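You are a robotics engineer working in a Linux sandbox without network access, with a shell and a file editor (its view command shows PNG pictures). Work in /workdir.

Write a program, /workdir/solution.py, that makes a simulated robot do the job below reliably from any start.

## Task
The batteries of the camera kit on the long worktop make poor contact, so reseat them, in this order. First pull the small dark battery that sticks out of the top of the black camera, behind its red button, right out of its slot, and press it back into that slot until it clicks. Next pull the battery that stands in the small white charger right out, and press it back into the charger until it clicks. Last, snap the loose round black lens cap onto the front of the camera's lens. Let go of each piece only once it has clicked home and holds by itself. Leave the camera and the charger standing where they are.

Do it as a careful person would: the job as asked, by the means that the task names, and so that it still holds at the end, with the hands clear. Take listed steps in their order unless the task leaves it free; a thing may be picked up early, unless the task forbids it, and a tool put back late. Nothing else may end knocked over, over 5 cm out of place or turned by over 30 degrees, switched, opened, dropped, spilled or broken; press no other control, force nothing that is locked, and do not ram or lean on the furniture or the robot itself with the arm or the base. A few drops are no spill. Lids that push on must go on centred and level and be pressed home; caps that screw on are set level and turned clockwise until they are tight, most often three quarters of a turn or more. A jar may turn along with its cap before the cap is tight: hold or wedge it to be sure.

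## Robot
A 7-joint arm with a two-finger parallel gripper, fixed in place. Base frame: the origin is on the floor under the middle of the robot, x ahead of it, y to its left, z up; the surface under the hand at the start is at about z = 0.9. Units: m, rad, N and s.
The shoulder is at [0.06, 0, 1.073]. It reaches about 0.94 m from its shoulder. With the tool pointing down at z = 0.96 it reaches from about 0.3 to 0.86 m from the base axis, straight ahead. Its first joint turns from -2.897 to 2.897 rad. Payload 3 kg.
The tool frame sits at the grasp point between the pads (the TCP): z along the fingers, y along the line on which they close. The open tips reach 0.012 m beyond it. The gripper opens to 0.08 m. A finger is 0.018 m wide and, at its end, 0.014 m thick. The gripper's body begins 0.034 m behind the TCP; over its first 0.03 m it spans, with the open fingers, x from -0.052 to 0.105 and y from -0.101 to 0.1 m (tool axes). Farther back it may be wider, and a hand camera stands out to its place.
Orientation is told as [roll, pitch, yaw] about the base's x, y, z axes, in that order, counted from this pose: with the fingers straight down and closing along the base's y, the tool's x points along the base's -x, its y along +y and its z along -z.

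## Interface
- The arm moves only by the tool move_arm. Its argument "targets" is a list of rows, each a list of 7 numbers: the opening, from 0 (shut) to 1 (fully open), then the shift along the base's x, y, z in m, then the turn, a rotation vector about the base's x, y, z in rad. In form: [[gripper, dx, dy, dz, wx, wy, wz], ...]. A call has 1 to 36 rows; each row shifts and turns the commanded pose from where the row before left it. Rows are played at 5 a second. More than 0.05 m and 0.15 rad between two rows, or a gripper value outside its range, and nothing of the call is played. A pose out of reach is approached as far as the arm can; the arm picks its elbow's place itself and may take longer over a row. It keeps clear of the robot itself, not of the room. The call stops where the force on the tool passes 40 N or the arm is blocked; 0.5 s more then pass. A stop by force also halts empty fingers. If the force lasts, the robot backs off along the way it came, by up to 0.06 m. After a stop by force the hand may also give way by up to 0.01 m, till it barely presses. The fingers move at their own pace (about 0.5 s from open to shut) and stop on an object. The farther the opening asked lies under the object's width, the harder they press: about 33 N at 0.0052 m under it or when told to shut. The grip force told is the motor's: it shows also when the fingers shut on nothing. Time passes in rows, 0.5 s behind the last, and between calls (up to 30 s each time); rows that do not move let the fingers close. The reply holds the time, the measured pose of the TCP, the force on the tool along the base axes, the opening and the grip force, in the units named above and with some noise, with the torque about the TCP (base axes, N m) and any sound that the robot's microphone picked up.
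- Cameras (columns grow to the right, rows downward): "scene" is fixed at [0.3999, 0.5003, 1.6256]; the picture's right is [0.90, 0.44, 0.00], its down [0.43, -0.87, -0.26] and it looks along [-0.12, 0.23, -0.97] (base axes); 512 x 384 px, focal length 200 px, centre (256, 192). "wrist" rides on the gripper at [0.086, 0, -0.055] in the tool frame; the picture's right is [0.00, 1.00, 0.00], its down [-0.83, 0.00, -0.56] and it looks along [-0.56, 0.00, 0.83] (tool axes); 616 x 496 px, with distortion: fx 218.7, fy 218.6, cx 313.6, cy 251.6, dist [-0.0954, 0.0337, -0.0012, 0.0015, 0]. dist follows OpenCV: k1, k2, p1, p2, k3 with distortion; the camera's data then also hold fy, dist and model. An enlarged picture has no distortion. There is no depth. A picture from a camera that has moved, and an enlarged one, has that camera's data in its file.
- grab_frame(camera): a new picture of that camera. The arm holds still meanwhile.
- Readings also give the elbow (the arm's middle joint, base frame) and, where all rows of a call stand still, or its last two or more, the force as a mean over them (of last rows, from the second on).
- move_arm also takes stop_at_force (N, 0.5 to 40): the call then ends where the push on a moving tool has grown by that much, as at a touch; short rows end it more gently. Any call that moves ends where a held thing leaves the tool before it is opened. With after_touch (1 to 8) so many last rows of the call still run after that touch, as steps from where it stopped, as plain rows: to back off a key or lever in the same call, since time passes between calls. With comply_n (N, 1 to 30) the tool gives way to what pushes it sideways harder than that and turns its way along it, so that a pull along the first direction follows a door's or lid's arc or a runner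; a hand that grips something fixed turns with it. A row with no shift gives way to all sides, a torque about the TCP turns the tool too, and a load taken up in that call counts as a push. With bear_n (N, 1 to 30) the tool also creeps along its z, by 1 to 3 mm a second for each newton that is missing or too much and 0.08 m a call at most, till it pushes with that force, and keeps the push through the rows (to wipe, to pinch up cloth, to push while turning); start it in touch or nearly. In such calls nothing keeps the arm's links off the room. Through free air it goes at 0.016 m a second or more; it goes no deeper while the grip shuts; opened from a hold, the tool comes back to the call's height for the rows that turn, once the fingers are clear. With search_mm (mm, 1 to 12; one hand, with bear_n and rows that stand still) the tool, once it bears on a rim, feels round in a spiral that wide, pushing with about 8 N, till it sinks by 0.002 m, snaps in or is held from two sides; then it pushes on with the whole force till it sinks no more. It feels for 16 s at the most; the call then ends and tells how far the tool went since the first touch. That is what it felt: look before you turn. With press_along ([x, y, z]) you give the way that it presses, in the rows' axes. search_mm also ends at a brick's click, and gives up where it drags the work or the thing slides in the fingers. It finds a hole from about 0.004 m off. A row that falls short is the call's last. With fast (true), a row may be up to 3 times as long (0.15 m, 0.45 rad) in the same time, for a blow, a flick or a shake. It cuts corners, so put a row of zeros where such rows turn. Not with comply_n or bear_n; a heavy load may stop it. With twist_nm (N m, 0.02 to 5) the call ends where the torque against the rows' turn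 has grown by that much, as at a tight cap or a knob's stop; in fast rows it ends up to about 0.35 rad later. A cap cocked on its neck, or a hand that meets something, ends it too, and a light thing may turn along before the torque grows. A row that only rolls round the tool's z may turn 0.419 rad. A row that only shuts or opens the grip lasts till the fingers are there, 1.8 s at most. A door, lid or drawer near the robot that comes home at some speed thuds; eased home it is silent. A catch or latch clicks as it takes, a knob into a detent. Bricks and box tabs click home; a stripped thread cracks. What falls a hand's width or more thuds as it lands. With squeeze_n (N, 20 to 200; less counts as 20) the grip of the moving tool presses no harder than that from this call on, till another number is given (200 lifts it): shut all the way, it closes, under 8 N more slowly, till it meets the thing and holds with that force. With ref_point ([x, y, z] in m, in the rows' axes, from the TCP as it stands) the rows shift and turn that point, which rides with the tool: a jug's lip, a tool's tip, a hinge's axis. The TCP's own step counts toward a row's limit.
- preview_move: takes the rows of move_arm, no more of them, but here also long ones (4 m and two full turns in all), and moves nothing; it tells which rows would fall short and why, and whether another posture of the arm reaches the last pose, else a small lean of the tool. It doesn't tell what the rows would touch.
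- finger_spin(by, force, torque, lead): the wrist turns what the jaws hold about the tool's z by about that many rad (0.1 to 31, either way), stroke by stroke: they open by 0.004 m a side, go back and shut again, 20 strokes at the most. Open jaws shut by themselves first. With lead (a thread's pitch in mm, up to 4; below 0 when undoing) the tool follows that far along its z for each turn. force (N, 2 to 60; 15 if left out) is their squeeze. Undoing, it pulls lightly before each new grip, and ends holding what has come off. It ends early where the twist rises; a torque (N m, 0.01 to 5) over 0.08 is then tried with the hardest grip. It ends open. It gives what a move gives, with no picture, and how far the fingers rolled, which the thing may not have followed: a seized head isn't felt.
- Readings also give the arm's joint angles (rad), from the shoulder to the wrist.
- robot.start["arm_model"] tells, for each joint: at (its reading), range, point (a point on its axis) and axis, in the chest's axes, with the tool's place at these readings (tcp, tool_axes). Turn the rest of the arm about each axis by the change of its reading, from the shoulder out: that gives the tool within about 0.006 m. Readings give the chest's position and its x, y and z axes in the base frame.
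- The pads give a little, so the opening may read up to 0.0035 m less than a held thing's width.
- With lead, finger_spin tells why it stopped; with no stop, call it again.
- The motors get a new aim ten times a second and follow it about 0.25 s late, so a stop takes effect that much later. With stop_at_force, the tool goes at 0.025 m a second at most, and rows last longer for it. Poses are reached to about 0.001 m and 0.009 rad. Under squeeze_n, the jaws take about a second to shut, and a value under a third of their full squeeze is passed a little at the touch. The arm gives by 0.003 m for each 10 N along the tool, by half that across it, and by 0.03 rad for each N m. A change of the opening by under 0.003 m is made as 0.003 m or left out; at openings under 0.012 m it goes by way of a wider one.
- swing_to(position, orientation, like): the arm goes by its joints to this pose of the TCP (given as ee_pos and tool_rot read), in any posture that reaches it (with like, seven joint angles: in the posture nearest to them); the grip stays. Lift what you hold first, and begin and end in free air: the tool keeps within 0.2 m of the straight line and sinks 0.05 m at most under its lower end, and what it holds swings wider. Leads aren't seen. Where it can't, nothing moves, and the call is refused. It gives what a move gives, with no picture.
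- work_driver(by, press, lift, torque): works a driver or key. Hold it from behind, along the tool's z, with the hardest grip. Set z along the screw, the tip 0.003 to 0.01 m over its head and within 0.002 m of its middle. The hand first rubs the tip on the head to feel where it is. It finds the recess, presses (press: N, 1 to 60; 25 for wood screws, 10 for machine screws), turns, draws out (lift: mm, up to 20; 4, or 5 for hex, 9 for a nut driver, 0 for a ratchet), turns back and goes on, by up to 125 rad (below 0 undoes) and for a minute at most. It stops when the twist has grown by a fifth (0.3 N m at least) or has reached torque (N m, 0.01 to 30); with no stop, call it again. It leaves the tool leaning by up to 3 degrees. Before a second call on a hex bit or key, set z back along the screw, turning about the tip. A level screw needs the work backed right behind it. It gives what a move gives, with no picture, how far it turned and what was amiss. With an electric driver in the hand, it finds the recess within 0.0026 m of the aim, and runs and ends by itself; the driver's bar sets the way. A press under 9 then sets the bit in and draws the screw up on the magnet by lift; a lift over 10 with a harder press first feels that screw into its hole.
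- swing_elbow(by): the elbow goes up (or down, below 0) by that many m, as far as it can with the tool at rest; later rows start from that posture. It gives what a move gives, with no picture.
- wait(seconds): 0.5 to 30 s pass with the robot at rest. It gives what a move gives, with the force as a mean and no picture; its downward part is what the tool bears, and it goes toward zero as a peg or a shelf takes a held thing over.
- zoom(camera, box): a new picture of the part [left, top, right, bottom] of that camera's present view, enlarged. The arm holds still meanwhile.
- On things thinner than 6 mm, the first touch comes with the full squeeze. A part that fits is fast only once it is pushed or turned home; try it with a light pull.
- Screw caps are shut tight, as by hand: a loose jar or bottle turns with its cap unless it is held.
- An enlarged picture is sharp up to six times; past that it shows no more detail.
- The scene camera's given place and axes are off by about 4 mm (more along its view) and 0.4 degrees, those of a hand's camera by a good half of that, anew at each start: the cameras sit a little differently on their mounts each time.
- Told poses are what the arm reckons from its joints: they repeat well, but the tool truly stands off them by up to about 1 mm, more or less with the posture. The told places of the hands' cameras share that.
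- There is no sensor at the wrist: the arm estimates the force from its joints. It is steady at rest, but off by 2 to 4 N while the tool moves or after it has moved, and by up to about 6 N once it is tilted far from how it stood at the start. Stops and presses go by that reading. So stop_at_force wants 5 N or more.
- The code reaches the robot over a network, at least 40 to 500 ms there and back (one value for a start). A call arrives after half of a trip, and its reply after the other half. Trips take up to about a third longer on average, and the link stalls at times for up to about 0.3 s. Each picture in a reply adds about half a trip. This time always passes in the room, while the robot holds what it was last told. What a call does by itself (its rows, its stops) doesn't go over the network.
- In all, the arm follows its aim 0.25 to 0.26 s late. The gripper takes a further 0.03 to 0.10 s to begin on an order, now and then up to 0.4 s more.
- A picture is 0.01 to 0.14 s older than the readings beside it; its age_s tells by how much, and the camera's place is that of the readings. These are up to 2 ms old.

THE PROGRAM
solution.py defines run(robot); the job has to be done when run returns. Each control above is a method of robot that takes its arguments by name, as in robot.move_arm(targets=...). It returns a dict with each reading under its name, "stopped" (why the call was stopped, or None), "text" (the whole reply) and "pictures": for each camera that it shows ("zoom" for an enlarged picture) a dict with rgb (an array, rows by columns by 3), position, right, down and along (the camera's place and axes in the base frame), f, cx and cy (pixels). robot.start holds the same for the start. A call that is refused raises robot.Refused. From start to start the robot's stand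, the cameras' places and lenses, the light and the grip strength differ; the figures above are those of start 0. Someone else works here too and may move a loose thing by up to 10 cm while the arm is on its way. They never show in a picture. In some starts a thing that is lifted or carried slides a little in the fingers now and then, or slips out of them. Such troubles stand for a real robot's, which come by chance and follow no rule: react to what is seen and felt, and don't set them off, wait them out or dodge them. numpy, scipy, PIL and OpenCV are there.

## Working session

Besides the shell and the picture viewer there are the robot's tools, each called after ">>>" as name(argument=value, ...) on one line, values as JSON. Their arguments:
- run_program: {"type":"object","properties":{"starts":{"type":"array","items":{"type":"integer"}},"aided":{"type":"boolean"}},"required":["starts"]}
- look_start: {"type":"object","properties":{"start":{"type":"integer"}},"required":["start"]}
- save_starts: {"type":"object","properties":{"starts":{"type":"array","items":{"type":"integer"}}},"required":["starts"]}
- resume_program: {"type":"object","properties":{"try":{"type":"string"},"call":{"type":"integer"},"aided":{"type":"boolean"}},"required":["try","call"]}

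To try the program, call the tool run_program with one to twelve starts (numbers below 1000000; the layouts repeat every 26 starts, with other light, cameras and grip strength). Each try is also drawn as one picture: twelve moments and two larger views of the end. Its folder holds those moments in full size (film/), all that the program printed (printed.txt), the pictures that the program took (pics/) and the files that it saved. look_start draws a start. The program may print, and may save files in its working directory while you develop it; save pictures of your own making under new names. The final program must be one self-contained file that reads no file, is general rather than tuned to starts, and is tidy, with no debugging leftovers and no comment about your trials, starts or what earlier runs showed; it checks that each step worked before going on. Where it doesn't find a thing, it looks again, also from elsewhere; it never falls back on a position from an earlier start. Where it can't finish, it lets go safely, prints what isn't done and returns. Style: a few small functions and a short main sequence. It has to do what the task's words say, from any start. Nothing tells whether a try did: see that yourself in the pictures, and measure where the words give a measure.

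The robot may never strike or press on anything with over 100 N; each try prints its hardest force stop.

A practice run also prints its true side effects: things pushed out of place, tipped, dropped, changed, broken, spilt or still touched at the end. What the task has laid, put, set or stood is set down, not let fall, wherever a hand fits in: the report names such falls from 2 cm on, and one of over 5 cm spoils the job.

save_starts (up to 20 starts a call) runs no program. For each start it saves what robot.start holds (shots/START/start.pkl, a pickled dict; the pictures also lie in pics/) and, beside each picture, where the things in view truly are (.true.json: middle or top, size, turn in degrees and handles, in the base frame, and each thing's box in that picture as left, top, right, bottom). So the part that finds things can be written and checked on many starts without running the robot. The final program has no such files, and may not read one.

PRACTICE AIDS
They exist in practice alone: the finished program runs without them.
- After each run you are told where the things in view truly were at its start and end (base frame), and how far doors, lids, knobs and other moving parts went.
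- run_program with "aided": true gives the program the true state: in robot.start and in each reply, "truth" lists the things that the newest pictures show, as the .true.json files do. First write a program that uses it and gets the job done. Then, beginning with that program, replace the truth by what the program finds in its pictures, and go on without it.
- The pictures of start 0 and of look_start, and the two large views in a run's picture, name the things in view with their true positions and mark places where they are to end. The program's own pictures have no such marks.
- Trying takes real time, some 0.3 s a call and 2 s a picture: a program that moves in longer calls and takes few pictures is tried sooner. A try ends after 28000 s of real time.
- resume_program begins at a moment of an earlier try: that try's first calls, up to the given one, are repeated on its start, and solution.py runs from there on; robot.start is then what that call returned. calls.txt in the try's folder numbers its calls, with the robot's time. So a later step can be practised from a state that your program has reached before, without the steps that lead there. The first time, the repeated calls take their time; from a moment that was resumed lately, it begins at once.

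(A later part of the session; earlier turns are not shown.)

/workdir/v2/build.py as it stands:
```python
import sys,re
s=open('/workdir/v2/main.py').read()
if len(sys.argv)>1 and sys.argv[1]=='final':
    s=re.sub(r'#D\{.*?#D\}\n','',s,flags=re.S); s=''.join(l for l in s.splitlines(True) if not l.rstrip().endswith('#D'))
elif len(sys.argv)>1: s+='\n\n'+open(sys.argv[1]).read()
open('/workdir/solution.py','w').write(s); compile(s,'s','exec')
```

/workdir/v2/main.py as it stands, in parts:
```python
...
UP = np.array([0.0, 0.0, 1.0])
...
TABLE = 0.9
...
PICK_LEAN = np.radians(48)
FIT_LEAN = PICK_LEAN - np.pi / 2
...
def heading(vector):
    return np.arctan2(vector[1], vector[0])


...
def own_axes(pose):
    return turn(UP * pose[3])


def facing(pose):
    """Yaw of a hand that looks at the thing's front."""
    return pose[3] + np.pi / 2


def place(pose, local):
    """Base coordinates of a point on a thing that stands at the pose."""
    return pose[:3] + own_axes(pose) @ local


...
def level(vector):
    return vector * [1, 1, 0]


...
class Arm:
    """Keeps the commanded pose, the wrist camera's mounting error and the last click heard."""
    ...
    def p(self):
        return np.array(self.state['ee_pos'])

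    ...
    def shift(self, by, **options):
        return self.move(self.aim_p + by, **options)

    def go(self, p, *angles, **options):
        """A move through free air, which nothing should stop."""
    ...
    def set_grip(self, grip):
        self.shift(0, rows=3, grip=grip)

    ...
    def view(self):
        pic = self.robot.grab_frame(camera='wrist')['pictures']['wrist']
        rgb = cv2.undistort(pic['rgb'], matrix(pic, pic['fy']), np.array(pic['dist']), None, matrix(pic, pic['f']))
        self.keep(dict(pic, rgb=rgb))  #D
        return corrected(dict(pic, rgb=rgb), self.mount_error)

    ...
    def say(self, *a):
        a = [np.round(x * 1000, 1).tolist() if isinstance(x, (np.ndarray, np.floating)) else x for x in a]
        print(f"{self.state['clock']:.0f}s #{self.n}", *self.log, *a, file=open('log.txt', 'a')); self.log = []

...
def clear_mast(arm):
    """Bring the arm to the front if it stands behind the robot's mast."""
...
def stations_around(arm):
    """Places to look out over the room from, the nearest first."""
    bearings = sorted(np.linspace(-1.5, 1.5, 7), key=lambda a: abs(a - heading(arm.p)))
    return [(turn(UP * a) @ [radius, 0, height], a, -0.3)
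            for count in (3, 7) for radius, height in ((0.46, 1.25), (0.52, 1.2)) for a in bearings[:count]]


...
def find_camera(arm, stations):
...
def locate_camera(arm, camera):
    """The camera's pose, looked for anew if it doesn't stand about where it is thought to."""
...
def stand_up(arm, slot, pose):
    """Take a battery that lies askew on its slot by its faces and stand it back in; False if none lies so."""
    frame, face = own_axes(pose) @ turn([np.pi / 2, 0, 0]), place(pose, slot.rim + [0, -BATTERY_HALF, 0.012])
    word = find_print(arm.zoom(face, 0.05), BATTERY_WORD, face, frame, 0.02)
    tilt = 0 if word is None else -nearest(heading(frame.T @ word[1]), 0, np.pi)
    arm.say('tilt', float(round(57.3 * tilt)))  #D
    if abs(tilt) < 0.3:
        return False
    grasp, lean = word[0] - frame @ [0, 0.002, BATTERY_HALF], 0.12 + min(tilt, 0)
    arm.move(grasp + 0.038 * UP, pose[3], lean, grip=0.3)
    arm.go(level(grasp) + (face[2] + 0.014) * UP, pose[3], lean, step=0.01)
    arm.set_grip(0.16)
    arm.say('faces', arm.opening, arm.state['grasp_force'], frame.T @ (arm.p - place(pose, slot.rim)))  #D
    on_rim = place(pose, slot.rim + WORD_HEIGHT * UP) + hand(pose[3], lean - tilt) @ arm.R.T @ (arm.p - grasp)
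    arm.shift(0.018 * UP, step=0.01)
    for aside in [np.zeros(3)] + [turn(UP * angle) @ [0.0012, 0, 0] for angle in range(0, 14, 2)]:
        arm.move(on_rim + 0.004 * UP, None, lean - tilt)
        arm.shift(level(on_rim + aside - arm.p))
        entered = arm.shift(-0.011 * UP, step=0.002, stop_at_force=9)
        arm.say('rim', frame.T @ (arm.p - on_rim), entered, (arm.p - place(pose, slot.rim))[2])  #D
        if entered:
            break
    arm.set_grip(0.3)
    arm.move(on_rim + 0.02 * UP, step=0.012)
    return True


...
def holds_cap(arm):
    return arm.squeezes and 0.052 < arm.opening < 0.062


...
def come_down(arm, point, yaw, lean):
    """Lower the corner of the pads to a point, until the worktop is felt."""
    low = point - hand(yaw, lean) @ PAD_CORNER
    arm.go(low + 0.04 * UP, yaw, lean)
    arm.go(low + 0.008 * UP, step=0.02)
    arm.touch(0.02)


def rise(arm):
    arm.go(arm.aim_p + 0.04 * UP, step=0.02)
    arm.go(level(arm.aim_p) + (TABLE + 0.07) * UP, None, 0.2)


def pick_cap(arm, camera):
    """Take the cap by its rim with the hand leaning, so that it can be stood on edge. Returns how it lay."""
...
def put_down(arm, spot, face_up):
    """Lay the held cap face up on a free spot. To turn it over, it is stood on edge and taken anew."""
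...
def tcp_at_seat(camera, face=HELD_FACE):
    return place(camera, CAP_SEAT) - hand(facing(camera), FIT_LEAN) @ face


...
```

```bash
cd /workdir/runs; for d in 090*; do echo $d; grep -E "TRUTH|faces|rim|stood|FAIL" $d/log.txt | cut -d' ' -f3- | cut -c1-200; done
```

```text
090_start0
TRUTH dropped c 0.003 [3.0, -1.0, 20.0] (0, 0)
TRUTH dropped s 0.003 [-5.0, 0.0, 9.0] (50, -1)
faces 0.0146 20.0 [-7.5, 25.7, 0.4]
rim [0.8, -0.5, 0.2] False 33.3
rim [1.4, -0.4, -0.0] False 33.4
rim [-0.6, -7.0, -0.9] True 26.8
TRUTH after s 0.003 [0.0, 0.0, 5.0] (0, 0)
090_start68
TRUTH dropped c 0.003 [-3.0, 1.0, 9.0] (52, 0)
faces 0.0148 20.7 [-6.9, 26.1, -0.1]
rim [1.0, -6.6, 0.3] True 27.0
TRUTH after c 0.003 [1.0, -0.0, -9.0] (0, 0)
TRUTH dropped c -0.003 [3.0, -1.0, 9.0] (54, 0)
faces 0.0148 16.8 [7.6, 25.3, 0.5]
rim [-0.2, -6.8, -0.0] True 27.9
TRUTH after c -0.003 [0.0, -0.0, -9.0] (0, 0)
TRUTH dropped c 0.004 [-3.0, -1.0, 9.0] (52, 0)
faces 0.0144 21.0 [-7.7, 25.6, 0.4]
rim [0.2, -6.9, -0.6] True 28.0
TRUTH after c 0.004 [1.0, 1.0, -9.0] (0, 2)
TRUTH dropped c -0.004 [3.0, 2.0, 9.0] (52, 0)
faces 0.0144 20.8 [6.2, 24.6, 0.0]
rim [-0.3, -0.3, -0.8] False 32.2
rim [-0.3, -0.6, -1.1] False 31.9
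rim [-0.7, -0.5, 0.6] False 32.0
rim [0.5, -0.9, 0.6] False 31.6
rim [0.7, -0.6, -1.0] False 31.9
rim [-1.1, -1.0, -0.4] False 31.5
rim [0.2, -0.2, 0.8] False 32.3
rim [0.9, -1.1, -0.8] False 31.4
TRUTH after c -0.004 [-3.0, 0.0, 9.0] (51, 0)
TRUTH dropped s 0.003 [-1.0, -0.0, 9.0] (57, 0)
faces 0.0144 20.6 [-8.1, 25.8, 0.4]
rim [0.5, -6.6, 0.2] True 28.3
TRUTH after s 0.003 [1.0, -1.0, 5.0] (0, 0)
TRUTH dropped s -0.003 [5.0, -0.0, 10.0] (47, 1)
faces 0.0144 20.6 [8.2, 25.5, 0.2]
rim [0.2, -7.3, -0.3] True 26.8
TRUTH after s -0.003 [1.0, -1.0, 5.0] (0, 1)
TRUTH dropped s 0.004 [-2.0, 1.0, 9.0] (56, 0)
faces 0.0144 16.7 [-7.3, 26.5, -0.2]
rim [0.6, -6.1, 0.6] True 28.1
TRUTH after s 0.004 [-0.0, -1.0, 5.0] (0, 1)
TRUTH dropped s -0.004 [3.0, -1.0, 9.0] (58, 0)
faces 0.0148 17.0 [6.7, 26.7, -0.2]
rim [-0.3, -5.3, -0.2] True 28.4
TRUTH after s -0.004 [1.0, -1.0, 5.0] (0, 0)
090_start69
TRUTH dropped c 0.003 [-1.0, 1.0, 9.0] (57, 0)
faces 0.0146 16.8 [-6.8, 25.4, -0.4]
rim [-0.3, -0.7, 0.3] False 32.2
rim [0.6, -6.3, -0.4] True 26.6
TRUTH after c 0.003 [0.0, 1.0, -9.0] (0, 0)
TRUTH dropped c -0.003 [4.0, -0.0, 9.0] (52, 0)
faces 0.0146 17.6 [8.0, 25.9, 0.4]
rim [0.0, -1.4, 0.0] False 34.4
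rim [0.7, -1.7, -0.4] False 34.1
rim [-0.7, -6.8, -1.4] True 29.0
TRUTH after c -0.003 [1.0, 1.0, -9.0] (0, 0)
TRUTH dropped c 0.004 [-1.0, -0.0, 9.0] (54, 0)
faces 0.0146 17.4 [-6.8, 26.5, 0.4]
rim [0.1, -1.3, 0.3] False 33.3
rim [0.7, -1.4, -0.6] True 33.2
TRUTH after c 0.004 [-1.0, -0.0, 9.0] (58, 0)
TRUTH dropped s 0.003 [-2.0, 0.0, 9.0] (55, 0)
faces 0.0146 17.2 [-6.6, 25.6, -0.7]
rim [0.1, -8.1, 0.7] True 26.6
TRUTH after s 0.003 [0.0, -1.0, 5.0] (0, 0)
TRUTH dropped s -0.003 [3.0, -0.0, 9.0] (59, 0)
faces 0.0146 16.7 [8.3, 25.4, 0.9]
rim [-0.6, -0.7, 0.4] False 33.6
rim [0.1, -2.5, -0.2] True 31.8
TRUTH after s -0.003 [-1.0, 1.0, 9.0] (57, 0)
```

```bash
cd /workdir/v2; python - <<'E'
s=open('main.py').read()
s=s.replace('''        entered = arm.shift(-0.011 * UP, step=0.002, stop_at_force=9)
        arm.say('rim', frame.T @ (arm.p - on_rim), entered, (arm.p - place(pose, slot.rim))[2])  #D
        if entered:
            break
''','''        arm.shift(-0.011 * UP, step=0.002, stop_at_force=9)
        arm.say('rim', frame.T @ (arm.p - on_rim))  #D
        if arm.p[2] < on_rim[2] - 0.004:
            break
''')
open('main.py','w').write(s)
E
cp main.py main_090.py
cat > t14.py <<'E'
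def run(robot):
    arm=Arm(robot); keep=arm.keep; arm.keep=lambda p:None; clear_mast(arm)
    camera=find_camera(arm, stations_around(arm)); camera=locate_camera(arm,camera)
    rest=None; n=0
    def tell(tag):
        arm.go(level(arm.aim_p)+(TABLE+0.2)*UP); arm.go(place(camera,[0.08,-0.1,0.25]),facing(camera),0)
        arm.truth.pop('lens cap',None); r=robot.grab_frame(camera='scene'); arm.view()
        t=[x for x in r.get('truth') or [] if x['name']=='lens cap']
        t=t[0] if t else None
        print(n,tag,None if t is None else (np.round(1000*own_axes(camera).T@(t['centre']-camera[:3])).tolist(),t.get('tilt')),arm.state['clock'],file=open('slips.txt','a'))
    try:
      for k in range(N):
        spot,face_up=pick_cap(arm,camera); n+=1
        rest=spot if rest is None else rest
        if not holds_cap(arm): tell('rise'); continue
        if face_up:
            frame=own_axes(camera)
            for i,offset in enumerate(([0, -0.1, 0.03], [0, -0.085, 0], [0, -0.06, 0])):
                if holds_cap(arm): arm.go(tcp_at_seat(camera) + frame @ offset, facing(camera), FIT_LEAN, step=0.025); j=i
            if not holds_cap(arm): tell(f'carry{j}'); continue
            yaw=heading(rest)+np.pi/2
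            arm.go(tcp_at_seat(camera) + frame @ [0,-0.1,0.03]); arm.go(rest+0.07*UP,yaw,0.2)
            if not holds_cap(arm): tell('back'); continue
            come_down(arm,rest,yaw,PICK_LEAN); arm.set_grip(0.95); rise(arm)
        else:
            put_down(arm,rest,face_up); print(n,'flipped',file=open('slips.txt','a'))
    except Failed as e:
        print(n,'FAILED',e,file=open('slips.txt','a')); arm.keep=keep; tell('end')
    print('picks',n,file=open('slips.txt','a'))
N=24
E
python build.py t14.py
```

```text
(no output)
```

>>> run_program(starts=[5,19,68,69,72,78], aided=true)

```text
start 5: the program ran to its end; ended at 812 s after 513 calls; force stops 0; side effects: none; picture: runs/091_start5/film.png
truly, at the start (base frame, m): camera middle [0.676, -0.36, 0.948], turned -90.0 degrees; battery charger middle [0.726, -0.15, 0.921], turned -90.0 degrees; lens focus ring middle [0.632, -0.362, 0.937], turned to 0.0 degrees (shut 0.0, open 90.0)
truly, at the end (base frame, m): camera middle [0.676, -0.36, 0.948], turned -90.0 degrees; battery charger middle [0.726, -0.15, 0.921], turned -90.0 degrees; lens focus ring middle [0.632, -0.362, 0.937], turned to 0.0 degrees (shut 0.0, open 90.0); lens cap middle [0.501, -0.552, 0.905], turned -59.0 degrees; teaspoon middle [0.61, -0.63, 0.907], turned -80.0 degrees; top drawer middle [0.528, -0.418, 0.769], slid to 0.0 (shut 0.0, open 0.475); second drawer middle [0.528, -0.418, 0.628], slid to 0.0 (shut 0.0, open 0.475); kettle middle [0.8, -0.777, 1.014], turned 90.0 degrees; kettle base middle [0.8, -0.808, 0.911], turned 90.0 degrees
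truly, parts that move: lens focus ring turns from 0 (shut) to 90 (open) degrees: 0 at the start, 0 to 0 on the way, 0 at the end; mode dial turns from 0 (shut) to 200 (open) degrees: 0 at the start, 0 to 0 on the way, 0 at the end; top drawer slides from 0 (shut) to 475 (open) mm: 0 at the start, 0 to 0 on the way, 0 at the end; shutter button slides from 0 (shut) to 2 (open) mm: -0 at the start, -0 to -0 on the way, -0 at the end; camera power button slides from 0 (shut) to 2 (open) mm: -0 at the start, -0 to -0 on the way, -0 at the end; kettle lid turns from 0 (shut) to 82 (open) degrees: -0 at the start, -0 to -0 on the way, -0 at the end; second drawer slides from 0 (shut) to 475 (open) mm: 0 at the start, 0 to 0 on the way, 0 at the end; kettle switch turns from 0 (shut) to 14 (open) degrees: 0 at the start, 0 to 0 on the way, 0 at the end

start 19: the program ran to its end; ended at 901 s after 516 calls; force stops 0; side effects: none; picture: runs/091_start19/film.png
truly, at the start (base frame, m): camera middle [0.31, 0.726, 0.948], turned 0.0 degrees; battery charger middle [0.1, 0.776, 0.921], turned 0.0 degrees; lens focus ring middle [0.312, 0.682, 0.937], turned to 0.0 degrees (shut 0.0, open 90.0)
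truly, at the end (base frame, m): camera middle [0.31, 0.726, 0.948], turned 0.0 degrees; lens focus ring middle [0.312, 0.682, 0.937], turned to 0.0 degrees (shut 0.0, open 90.0); lens cap middle [0.504, 0.544, 0.905], turned -27.0 degrees; teaspoon middle [0.58, 0.66, 0.907], turned 10.0 degrees; top drawer middle [0.368, 0.578, 0.769], slid to 0.0 (shut 0.0, open 0.475); second drawer middle [0.368, 0.578, 0.628], slid to 0.0 (shut 0.0, open 0.475); kettle middle [0.727, 0.85, 1.014], turned 180.0 degrees; kettle base middle [0.758, 0.85, 0.911], turned 180.0 degrees; kettle lid middle [0.755, 0.849, 1.115], turned to -0.0 degrees (shut 0.0, open 82.0)
truly, parts that move: lens focus ring turns from 0 (shut) to 90 (open) degrees: 0 at the start, 0 to 0 on the way, 0 at the end; mode dial turns from 0 (shut) to 200 (open) degrees: 0 at the start, 0 to 0 on the way, 0 at the end; top drawer slides from 0 (shut) to 475 (open) mm: 0 at the start, 0 to 0 on the way, 0 at the end; shutter button slides from 0 (shut) to 2 (open) mm: -0 at the start, -0 to -0 on the way, -0 at the end; camera power button slides from 0 (shut) to 2 (open) mm: -0 at the start, -0 to -0 on the way, -0 at the end; kettle lid turns from 0 (shut) to 82 (open) degrees: -0 at the start, -0 to -0 on the way, -0 at the end; second drawer slides from 0 (shut) to 475 (open) mm: 0 at the start, 0 to 0 on the way, 0 at the end; kettle switch turns from 0 (shut) to 14 (open) degrees: 0 at the start, 0 to 0 on the way, 0 at the end

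start 68: the program ran to its end; ended at 1013 s after 511 calls; force stops 0; side effects: none; picture: runs/091_start68/film.png
truly, at the start (base frame, m): camera middle [0.676, -0.36, 0.948], turned -90.0 degrees; battery charger middle [0.726, -0.15, 0.921], turned -90.0 degrees; lens focus ring middle [0.632, -0.362, 0.937], turned to 0.0 degrees (shut 0.0, open 90.0); shutter button middle [0.649, -0.308, 0.973], slid to -0.0 (shut 0.0, open 0.002); spare battery middle [0.732, -0.15, 0.947], turned -90.0 degrees; camera battery middle [0.699, -0.311, 0.962], turned -90.0 degrees
truly, at the end (base frame, m): camera middle [0.676, -0.36, 0.948], turned -90.0 degrees; lens focus ring middle [0.632, -0.362, 0.937], turned to 0.0 degrees (shut 0.0, open 90.0); lens cap middle [0.499, -0.551, 0.905], turned -48.0 degrees; teaspoon middle [0.61, -0.63, 0.907], turned -80.0 degrees; top drawer middle [0.528, -0.418, 0.769], slid to 0.0 (shut 0.0, open 0.475); second drawer middle [0.528, -0.418, 0.628], slid to 0.0 (shut 0.0, open 0.475); kettle middle [0.8, -0.777, 1.014], turned 90.0 degrees; kettle base middle [0.8, -0.808, 0.911], turned 90.0 degrees; kettle lid middle [0.799, -0.805, 1.115], turned to -0.0 degrees (shut 0.0, open 82.0); kettle switch middle [0.897, -0.753, 0.938], turned to 0.0 degrees (shut 0.0, open 14.0)
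truly, parts that move: lens focus ring turns from 0 (shut) to 90 (open) degrees: 0 at the start, 0 to 0 on the way, 0 at the end; shutter button slides from 0 (shut) to 2 (open) mm: -0 at the start, -0 to -0 on the way, -0 at the end; mode dial turns from 0 (shut) to 200 (open) degrees: 0 at the start, 0 to 0 on the way, 0 at the end; top drawer slides from 0 (shut) to 475 (open) mm: 0 at the start, 0 to 0 on the way, 0 at the end; camera power button slides from 0 (shut) to 2 (open) mm: -0 at the start, -0 to -0 on the way, -0 at the end; kettle lid turns from 0 (shut) to 82 (open) degrees: -0 at the start, -0 to -0 on the way, -0 at the end; second drawer slides from 0 (shut) to 475 (open) mm: 0 at the start, 0 to 0 on the way, 0 at the end; kettle switch turns from 0 (shut) to 14 (open) degrees: 0 at the start, 0 to 0 on the way, 0 at the end

start 69: the program ran to its end; ended at 918 s after 513 calls; force stops 0; side effects: none; picture: runs/091_start69/film.png
truly, at the start (base frame, m): camera middle [0.31, 0.726, 0.948], turned 0.0 degrees; battery charger middle [0.1, 0.776, 0.921], turned 0.0 degrees; lens focus ring middle [0.312, 0.682, 0.937], turned to 0.0 degrees (shut 0.0, open 90.0); shutter button middle [0.258, 0.699, 0.973], slid to -0.0 (shut 0.0, open 0.002); camera power button middle [0.258, 0.722, 0.973], slid to -0.0 (shut 0.0, open 0.002); camera battery middle [0.261, 0.749, 0.962], turned 0.0 degrees; mode dial middle [0.354, 0.737, 0.978], turned to 0.0 degrees (shut 0.0, open 200.0); spare battery middle [0.1, 0.782, 0.947], turned 0.0 degrees; lens cap middle [0.5, 0.55, 0.905], turned 0.0 degrees
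truly, at the end (base frame, m): camera middle [0.31, 0.726, 0.948], turned 0.0 degrees; battery charger middle [0.1, 0.776, 0.921], turned 0.0 degrees; lens focus ring middle [0.312, 0.682, 0.937], turned to 0.0 degrees (shut 0.0, open 90.0); mode dial middle [0.354, 0.737, 0.978], turned to 0.0 degrees (shut 0.0, open 200.0); shutter button middle [0.258, 0.699, 0.973], slid to -0.0 (shut 0.0, open 0.002); camera power button middle [0.258, 0.722, 0.973], slid to -0.0 (shut 0.0, open 0.002); lens cap middle [0.357, 0.59, 0.905], turned -42.0 degrees; camera battery middle [0.261, 0.749, 0.962], turned 0.0 degrees; teaspoon middle [0.58, 0.66, 0.907], turned 10.0 degrees; top drawer middle [0.368, 0.578, 0.769], slid to 0.0 (shut 0.0, open 0.475); spare battery middle [0.1, 0.782, 0.947], turned 0.0 degrees; kettle lid middle [0.755, 0.849, 1.115], turned to -0.0 degrees (shut 0.0, open 82.0); kettle middle [0.727, 0.85, 1.014], turned 180.0 degrees
truly, parts that move: lens focus ring turns from 0 (shut) to 90 (open) degrees: 0 at the start, 0 to 0 on the way, 0 at the end; shutter button slides from 0 (shut) to 2 (open) mm: -0 at the start, -0 to -0 on the way, -0 at the end; camera power button slides from 0 (shut) to 2 (open) mm: -0 at the start, -0 to -0 on the way, -0 at the end; mode dial turns from 0 (shut) to 200 (open) degrees: 0 at the start, 0 to 0 on the way, 0 at the end; top drawer slides from 0 (shut) to 475 (open) mm: 0 at the start, 0 to 0 on the way, 0 at the end; kettle lid turns from 0 (shut) to 82 (open) degrees: -0 at the start, -0 to -0 on the way, -0 at the end; second drawer slides from 0 (shut) to 475 (open) mm: 0 at the start, 0 to 0 on the way, 0 at the end; kettle switch turns from 0 (shut) to 14 (open) degrees: 0 at the start, 0 to 0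 on the way, 0 at the end

start 72: the program ran to its end; ended at 887 s after 520 calls; force stops 0; side effects: none; picture: runs/091_start72/film.png
truly, at the start (base frame, m): camera middle [0.31, 0.676, 0.948], turned 0.0 degrees; battery charger middle [0.1, 0.726, 0.921], turned 0.0 degrees; lens focus ring middle [0.312, 0.632, 0.937], turned to 0.0 degrees (shut 0.0, open 90.0); lens cap middle [0.5, 0.5, 0.905], turned 0.0 degrees; shutter button middle [0.258, 0.649, 0.973], slid to -0.0 (shut 0.0, open 0.002); mode dial middle [0.354, 0.687, 0.978], turned to 0.0 degrees (shut 0.0, open 200.0); camera power button middle [0.258, 0.672, 0.973], slid to -0.0 (shut 0.0, open 0.002)
truly, at the end (base frame, m): camera middle [0.31, 0.676, 0.948], turned 0.0 degrees; lens focus ring middle [0.312, 0.632, 0.937], turned to 0.0 degrees (shut 0.0, open 90.0); lens cap middle [0.502, 0.497, 0.905], turned 139.0 degrees; teaspoon middle [0.58, 0.61, 0.907], turned 10.0 degrees; top drawer middle [0.368, 0.528, 0.769], slid to 0.0 (shut 0.0, open 0.475); second drawer middle [0.368, 0.528, 0.628], slid to 0.0 (shut 0.0, open 0.475); kettle middle [0.727, 0.8, 1.014], turned 180.0 degrees; kettle base middle [0.758, 0.8, 0.911], turned 180.0 degrees; kettle lid middle [0.755, 0.799, 1.115], turned to -0.0 degrees (shut 0.0, open 82.0)
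truly, parts that move: lens focus ring turns from 0 (shut) to 90 (open) degrees: 0 at the start, 0 to 0 on the way, 0 at the end; shutter button slides from 0 (shut) to 2 (open) mm: -0 at the start, -0 to -0 on the way, -0 at the end; mode dial turns from 0 (shut) to 200 (open) degrees: 0 at the start, 0 to 0 on the way, 0 at the end; camera power button slides from 0 (shut) to 2 (open) mm: -0 at the start, -0 to -0 on the way, -0 at the end; top drawer slides from 0 (shut) to 475 (open) mm: 0 at the start, 0 to 0 on the way, 0 at the end; kettle lid turns from 0 (shut) to 82 (open) degrees: -0 at the start, -0 to -0 on the way, -0 at the end; second drawer slides from 0 (shut) to 475 (open) mm: 0 at the start, 0 to 0 on the way, 0 at the end; kettle switch turns from 0 (shut) to 14 (open) degrees: 0 at the start, 0 to 0 on the way, 0 at the end

start 78: the program ran to its end; ended at 996 s after 518 calls; force stops 0; side effects: none; picture: runs/091_start78/film.png
truly, at the start (base frame, m): camera middle [0.36, 0.626, 0.948], turned 0.0 degrees; battery charger middle [0.15, 0.676, 0.921], turned 0.0 degrees; lens focus ring middle [0.362, 0.582, 0.937], turned to 0.0 degrees (shut 0.0, open 90.0); lens cap middle [0.55, 0.45, 0.905], turned 0.0 degrees
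truly, at the end (base frame, m): camera middle [0.36, 0.626, 0.948], turned 0.0 degrees; lens focus ring middle [0.362, 0.582, 0.937], turned to 0.0 degrees (shut 0.0, open 90.0); lens cap middle [0.55, 0.45, 0.905], turned 44.0 degrees; teaspoon middle [0.63, 0.56, 0.907], turned 10.0 degrees; top drawer middle [0.418, 0.478, 0.769], slid to 0.0 (shut 0.0, open 0.475); second drawer middle [0.418, 0.478, 0.628], slid to 0.0 (shut 0.0, open 0.475); kettle middle [0.777, 0.75, 1.014], turned 180.0 degrees; kettle base middle [0.808, 0.75, 0.911], turned 180.0 degrees; kettle lid middle [0.805, 0.749, 1.115], turned to -0.0 degrees (shut 0.0, open 82.0)
truly, parts that move: lens focus ring turns from 0 (shut) to 90 (open) degrees: 0 at the start, 0 to 0 on the way, 0 at the end; shutter button slides from 0 (shut) to 2 (open) mm: -0 at the start, -0 to -0 on the way, -0 at the end; camera power button slides from 0 (shut) to 2 (open) mm: -0 at the start, -0 to -0 on the way, -0 at the end; mode dial turns from 0 (shut) to 200 (open) degrees: 0 at the start, 0 to 0 on the way, 0 at the end; top drawer slides from 0 (shut) to 475 (open) mm: 0 at the start, 0 to 0 on the way, 0 at the end; kettle lid turns from 0 (shut) to 82 (open) degrees: -0 at the start, -0 to -0 on the way, -0 at the end; second drawer slides from 0 (shut) to 475 (open) mm: 0 at the start, 0 to 0 on the way, 0 at the end; kettle switch turns from 0 (shut) to 14 (open) degrees: 0 at the start, 0 to 0 on the way, 0 at the end
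```

```bash
cd /workdir/runs; for d in 091*; do echo $d; cat $d/slips.txt; grep -o "\[[a-z_]*:stopped in row [0-9]*: the held" $d/log.txt; done
```

```text
091_start19
3 back ([0.0, -106.0, 5.0], 0) 129.3
17 back ([118.0, -145.0, 5.0], 0) 642.5
picks 24
[run:stopped in row 1: the held
[run:stopped in row 11: the held
091_start5
17 back ([139.0, -152.0, 5.0], 0) 584.6
19 carry0 ([-1.0, -117.0, 5.0], 0) 643.4
23 back ([53.0, -120.0, 5.0], 0) 775.8
picks 24
[come_down:stopped in row 6: the held
[come_down:stopped in row 6: the held
[run:stopped in row 11: the held
[run:stopped in row 15: the held
[run:stopped in row 4: the held
091_start68
1 back ([123.0, -135.0, 5.0], 0) 57.4
7 carry2 ([1.0, -117.0, 5.0], 0) 303.0
8 carry0 ([-43.0, -175.0, 4.0], 180) 338.1
9 flipped
18 back ([67.0, -79.0, 5.0], 0) 758.1
picks 24
[run:stopped in row 11: the held
[run:stopped in row 2: the held
[run:stopped in row 6: the held
[run:stopped in row 7: the held
091_start69
7 back ([58.0, -85.0, 6.0], 0) 278.2
24 carry0 ([47.0, -136.0, 6.0], 0) 917.3
picks 24
[run:stopped in row 7: the held
[come_down:stopped in row 6: the held
091_start72
picks 24
091_start78
19 back ([-1.0, -129.0, 6.0], 0) 789.1
picks 24
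[come_down:stopped in row 6: the held
[run:stopped in row 2: the held
```

```bash
cd /workdir/v2; python build.py
```

```text
(no output)
```

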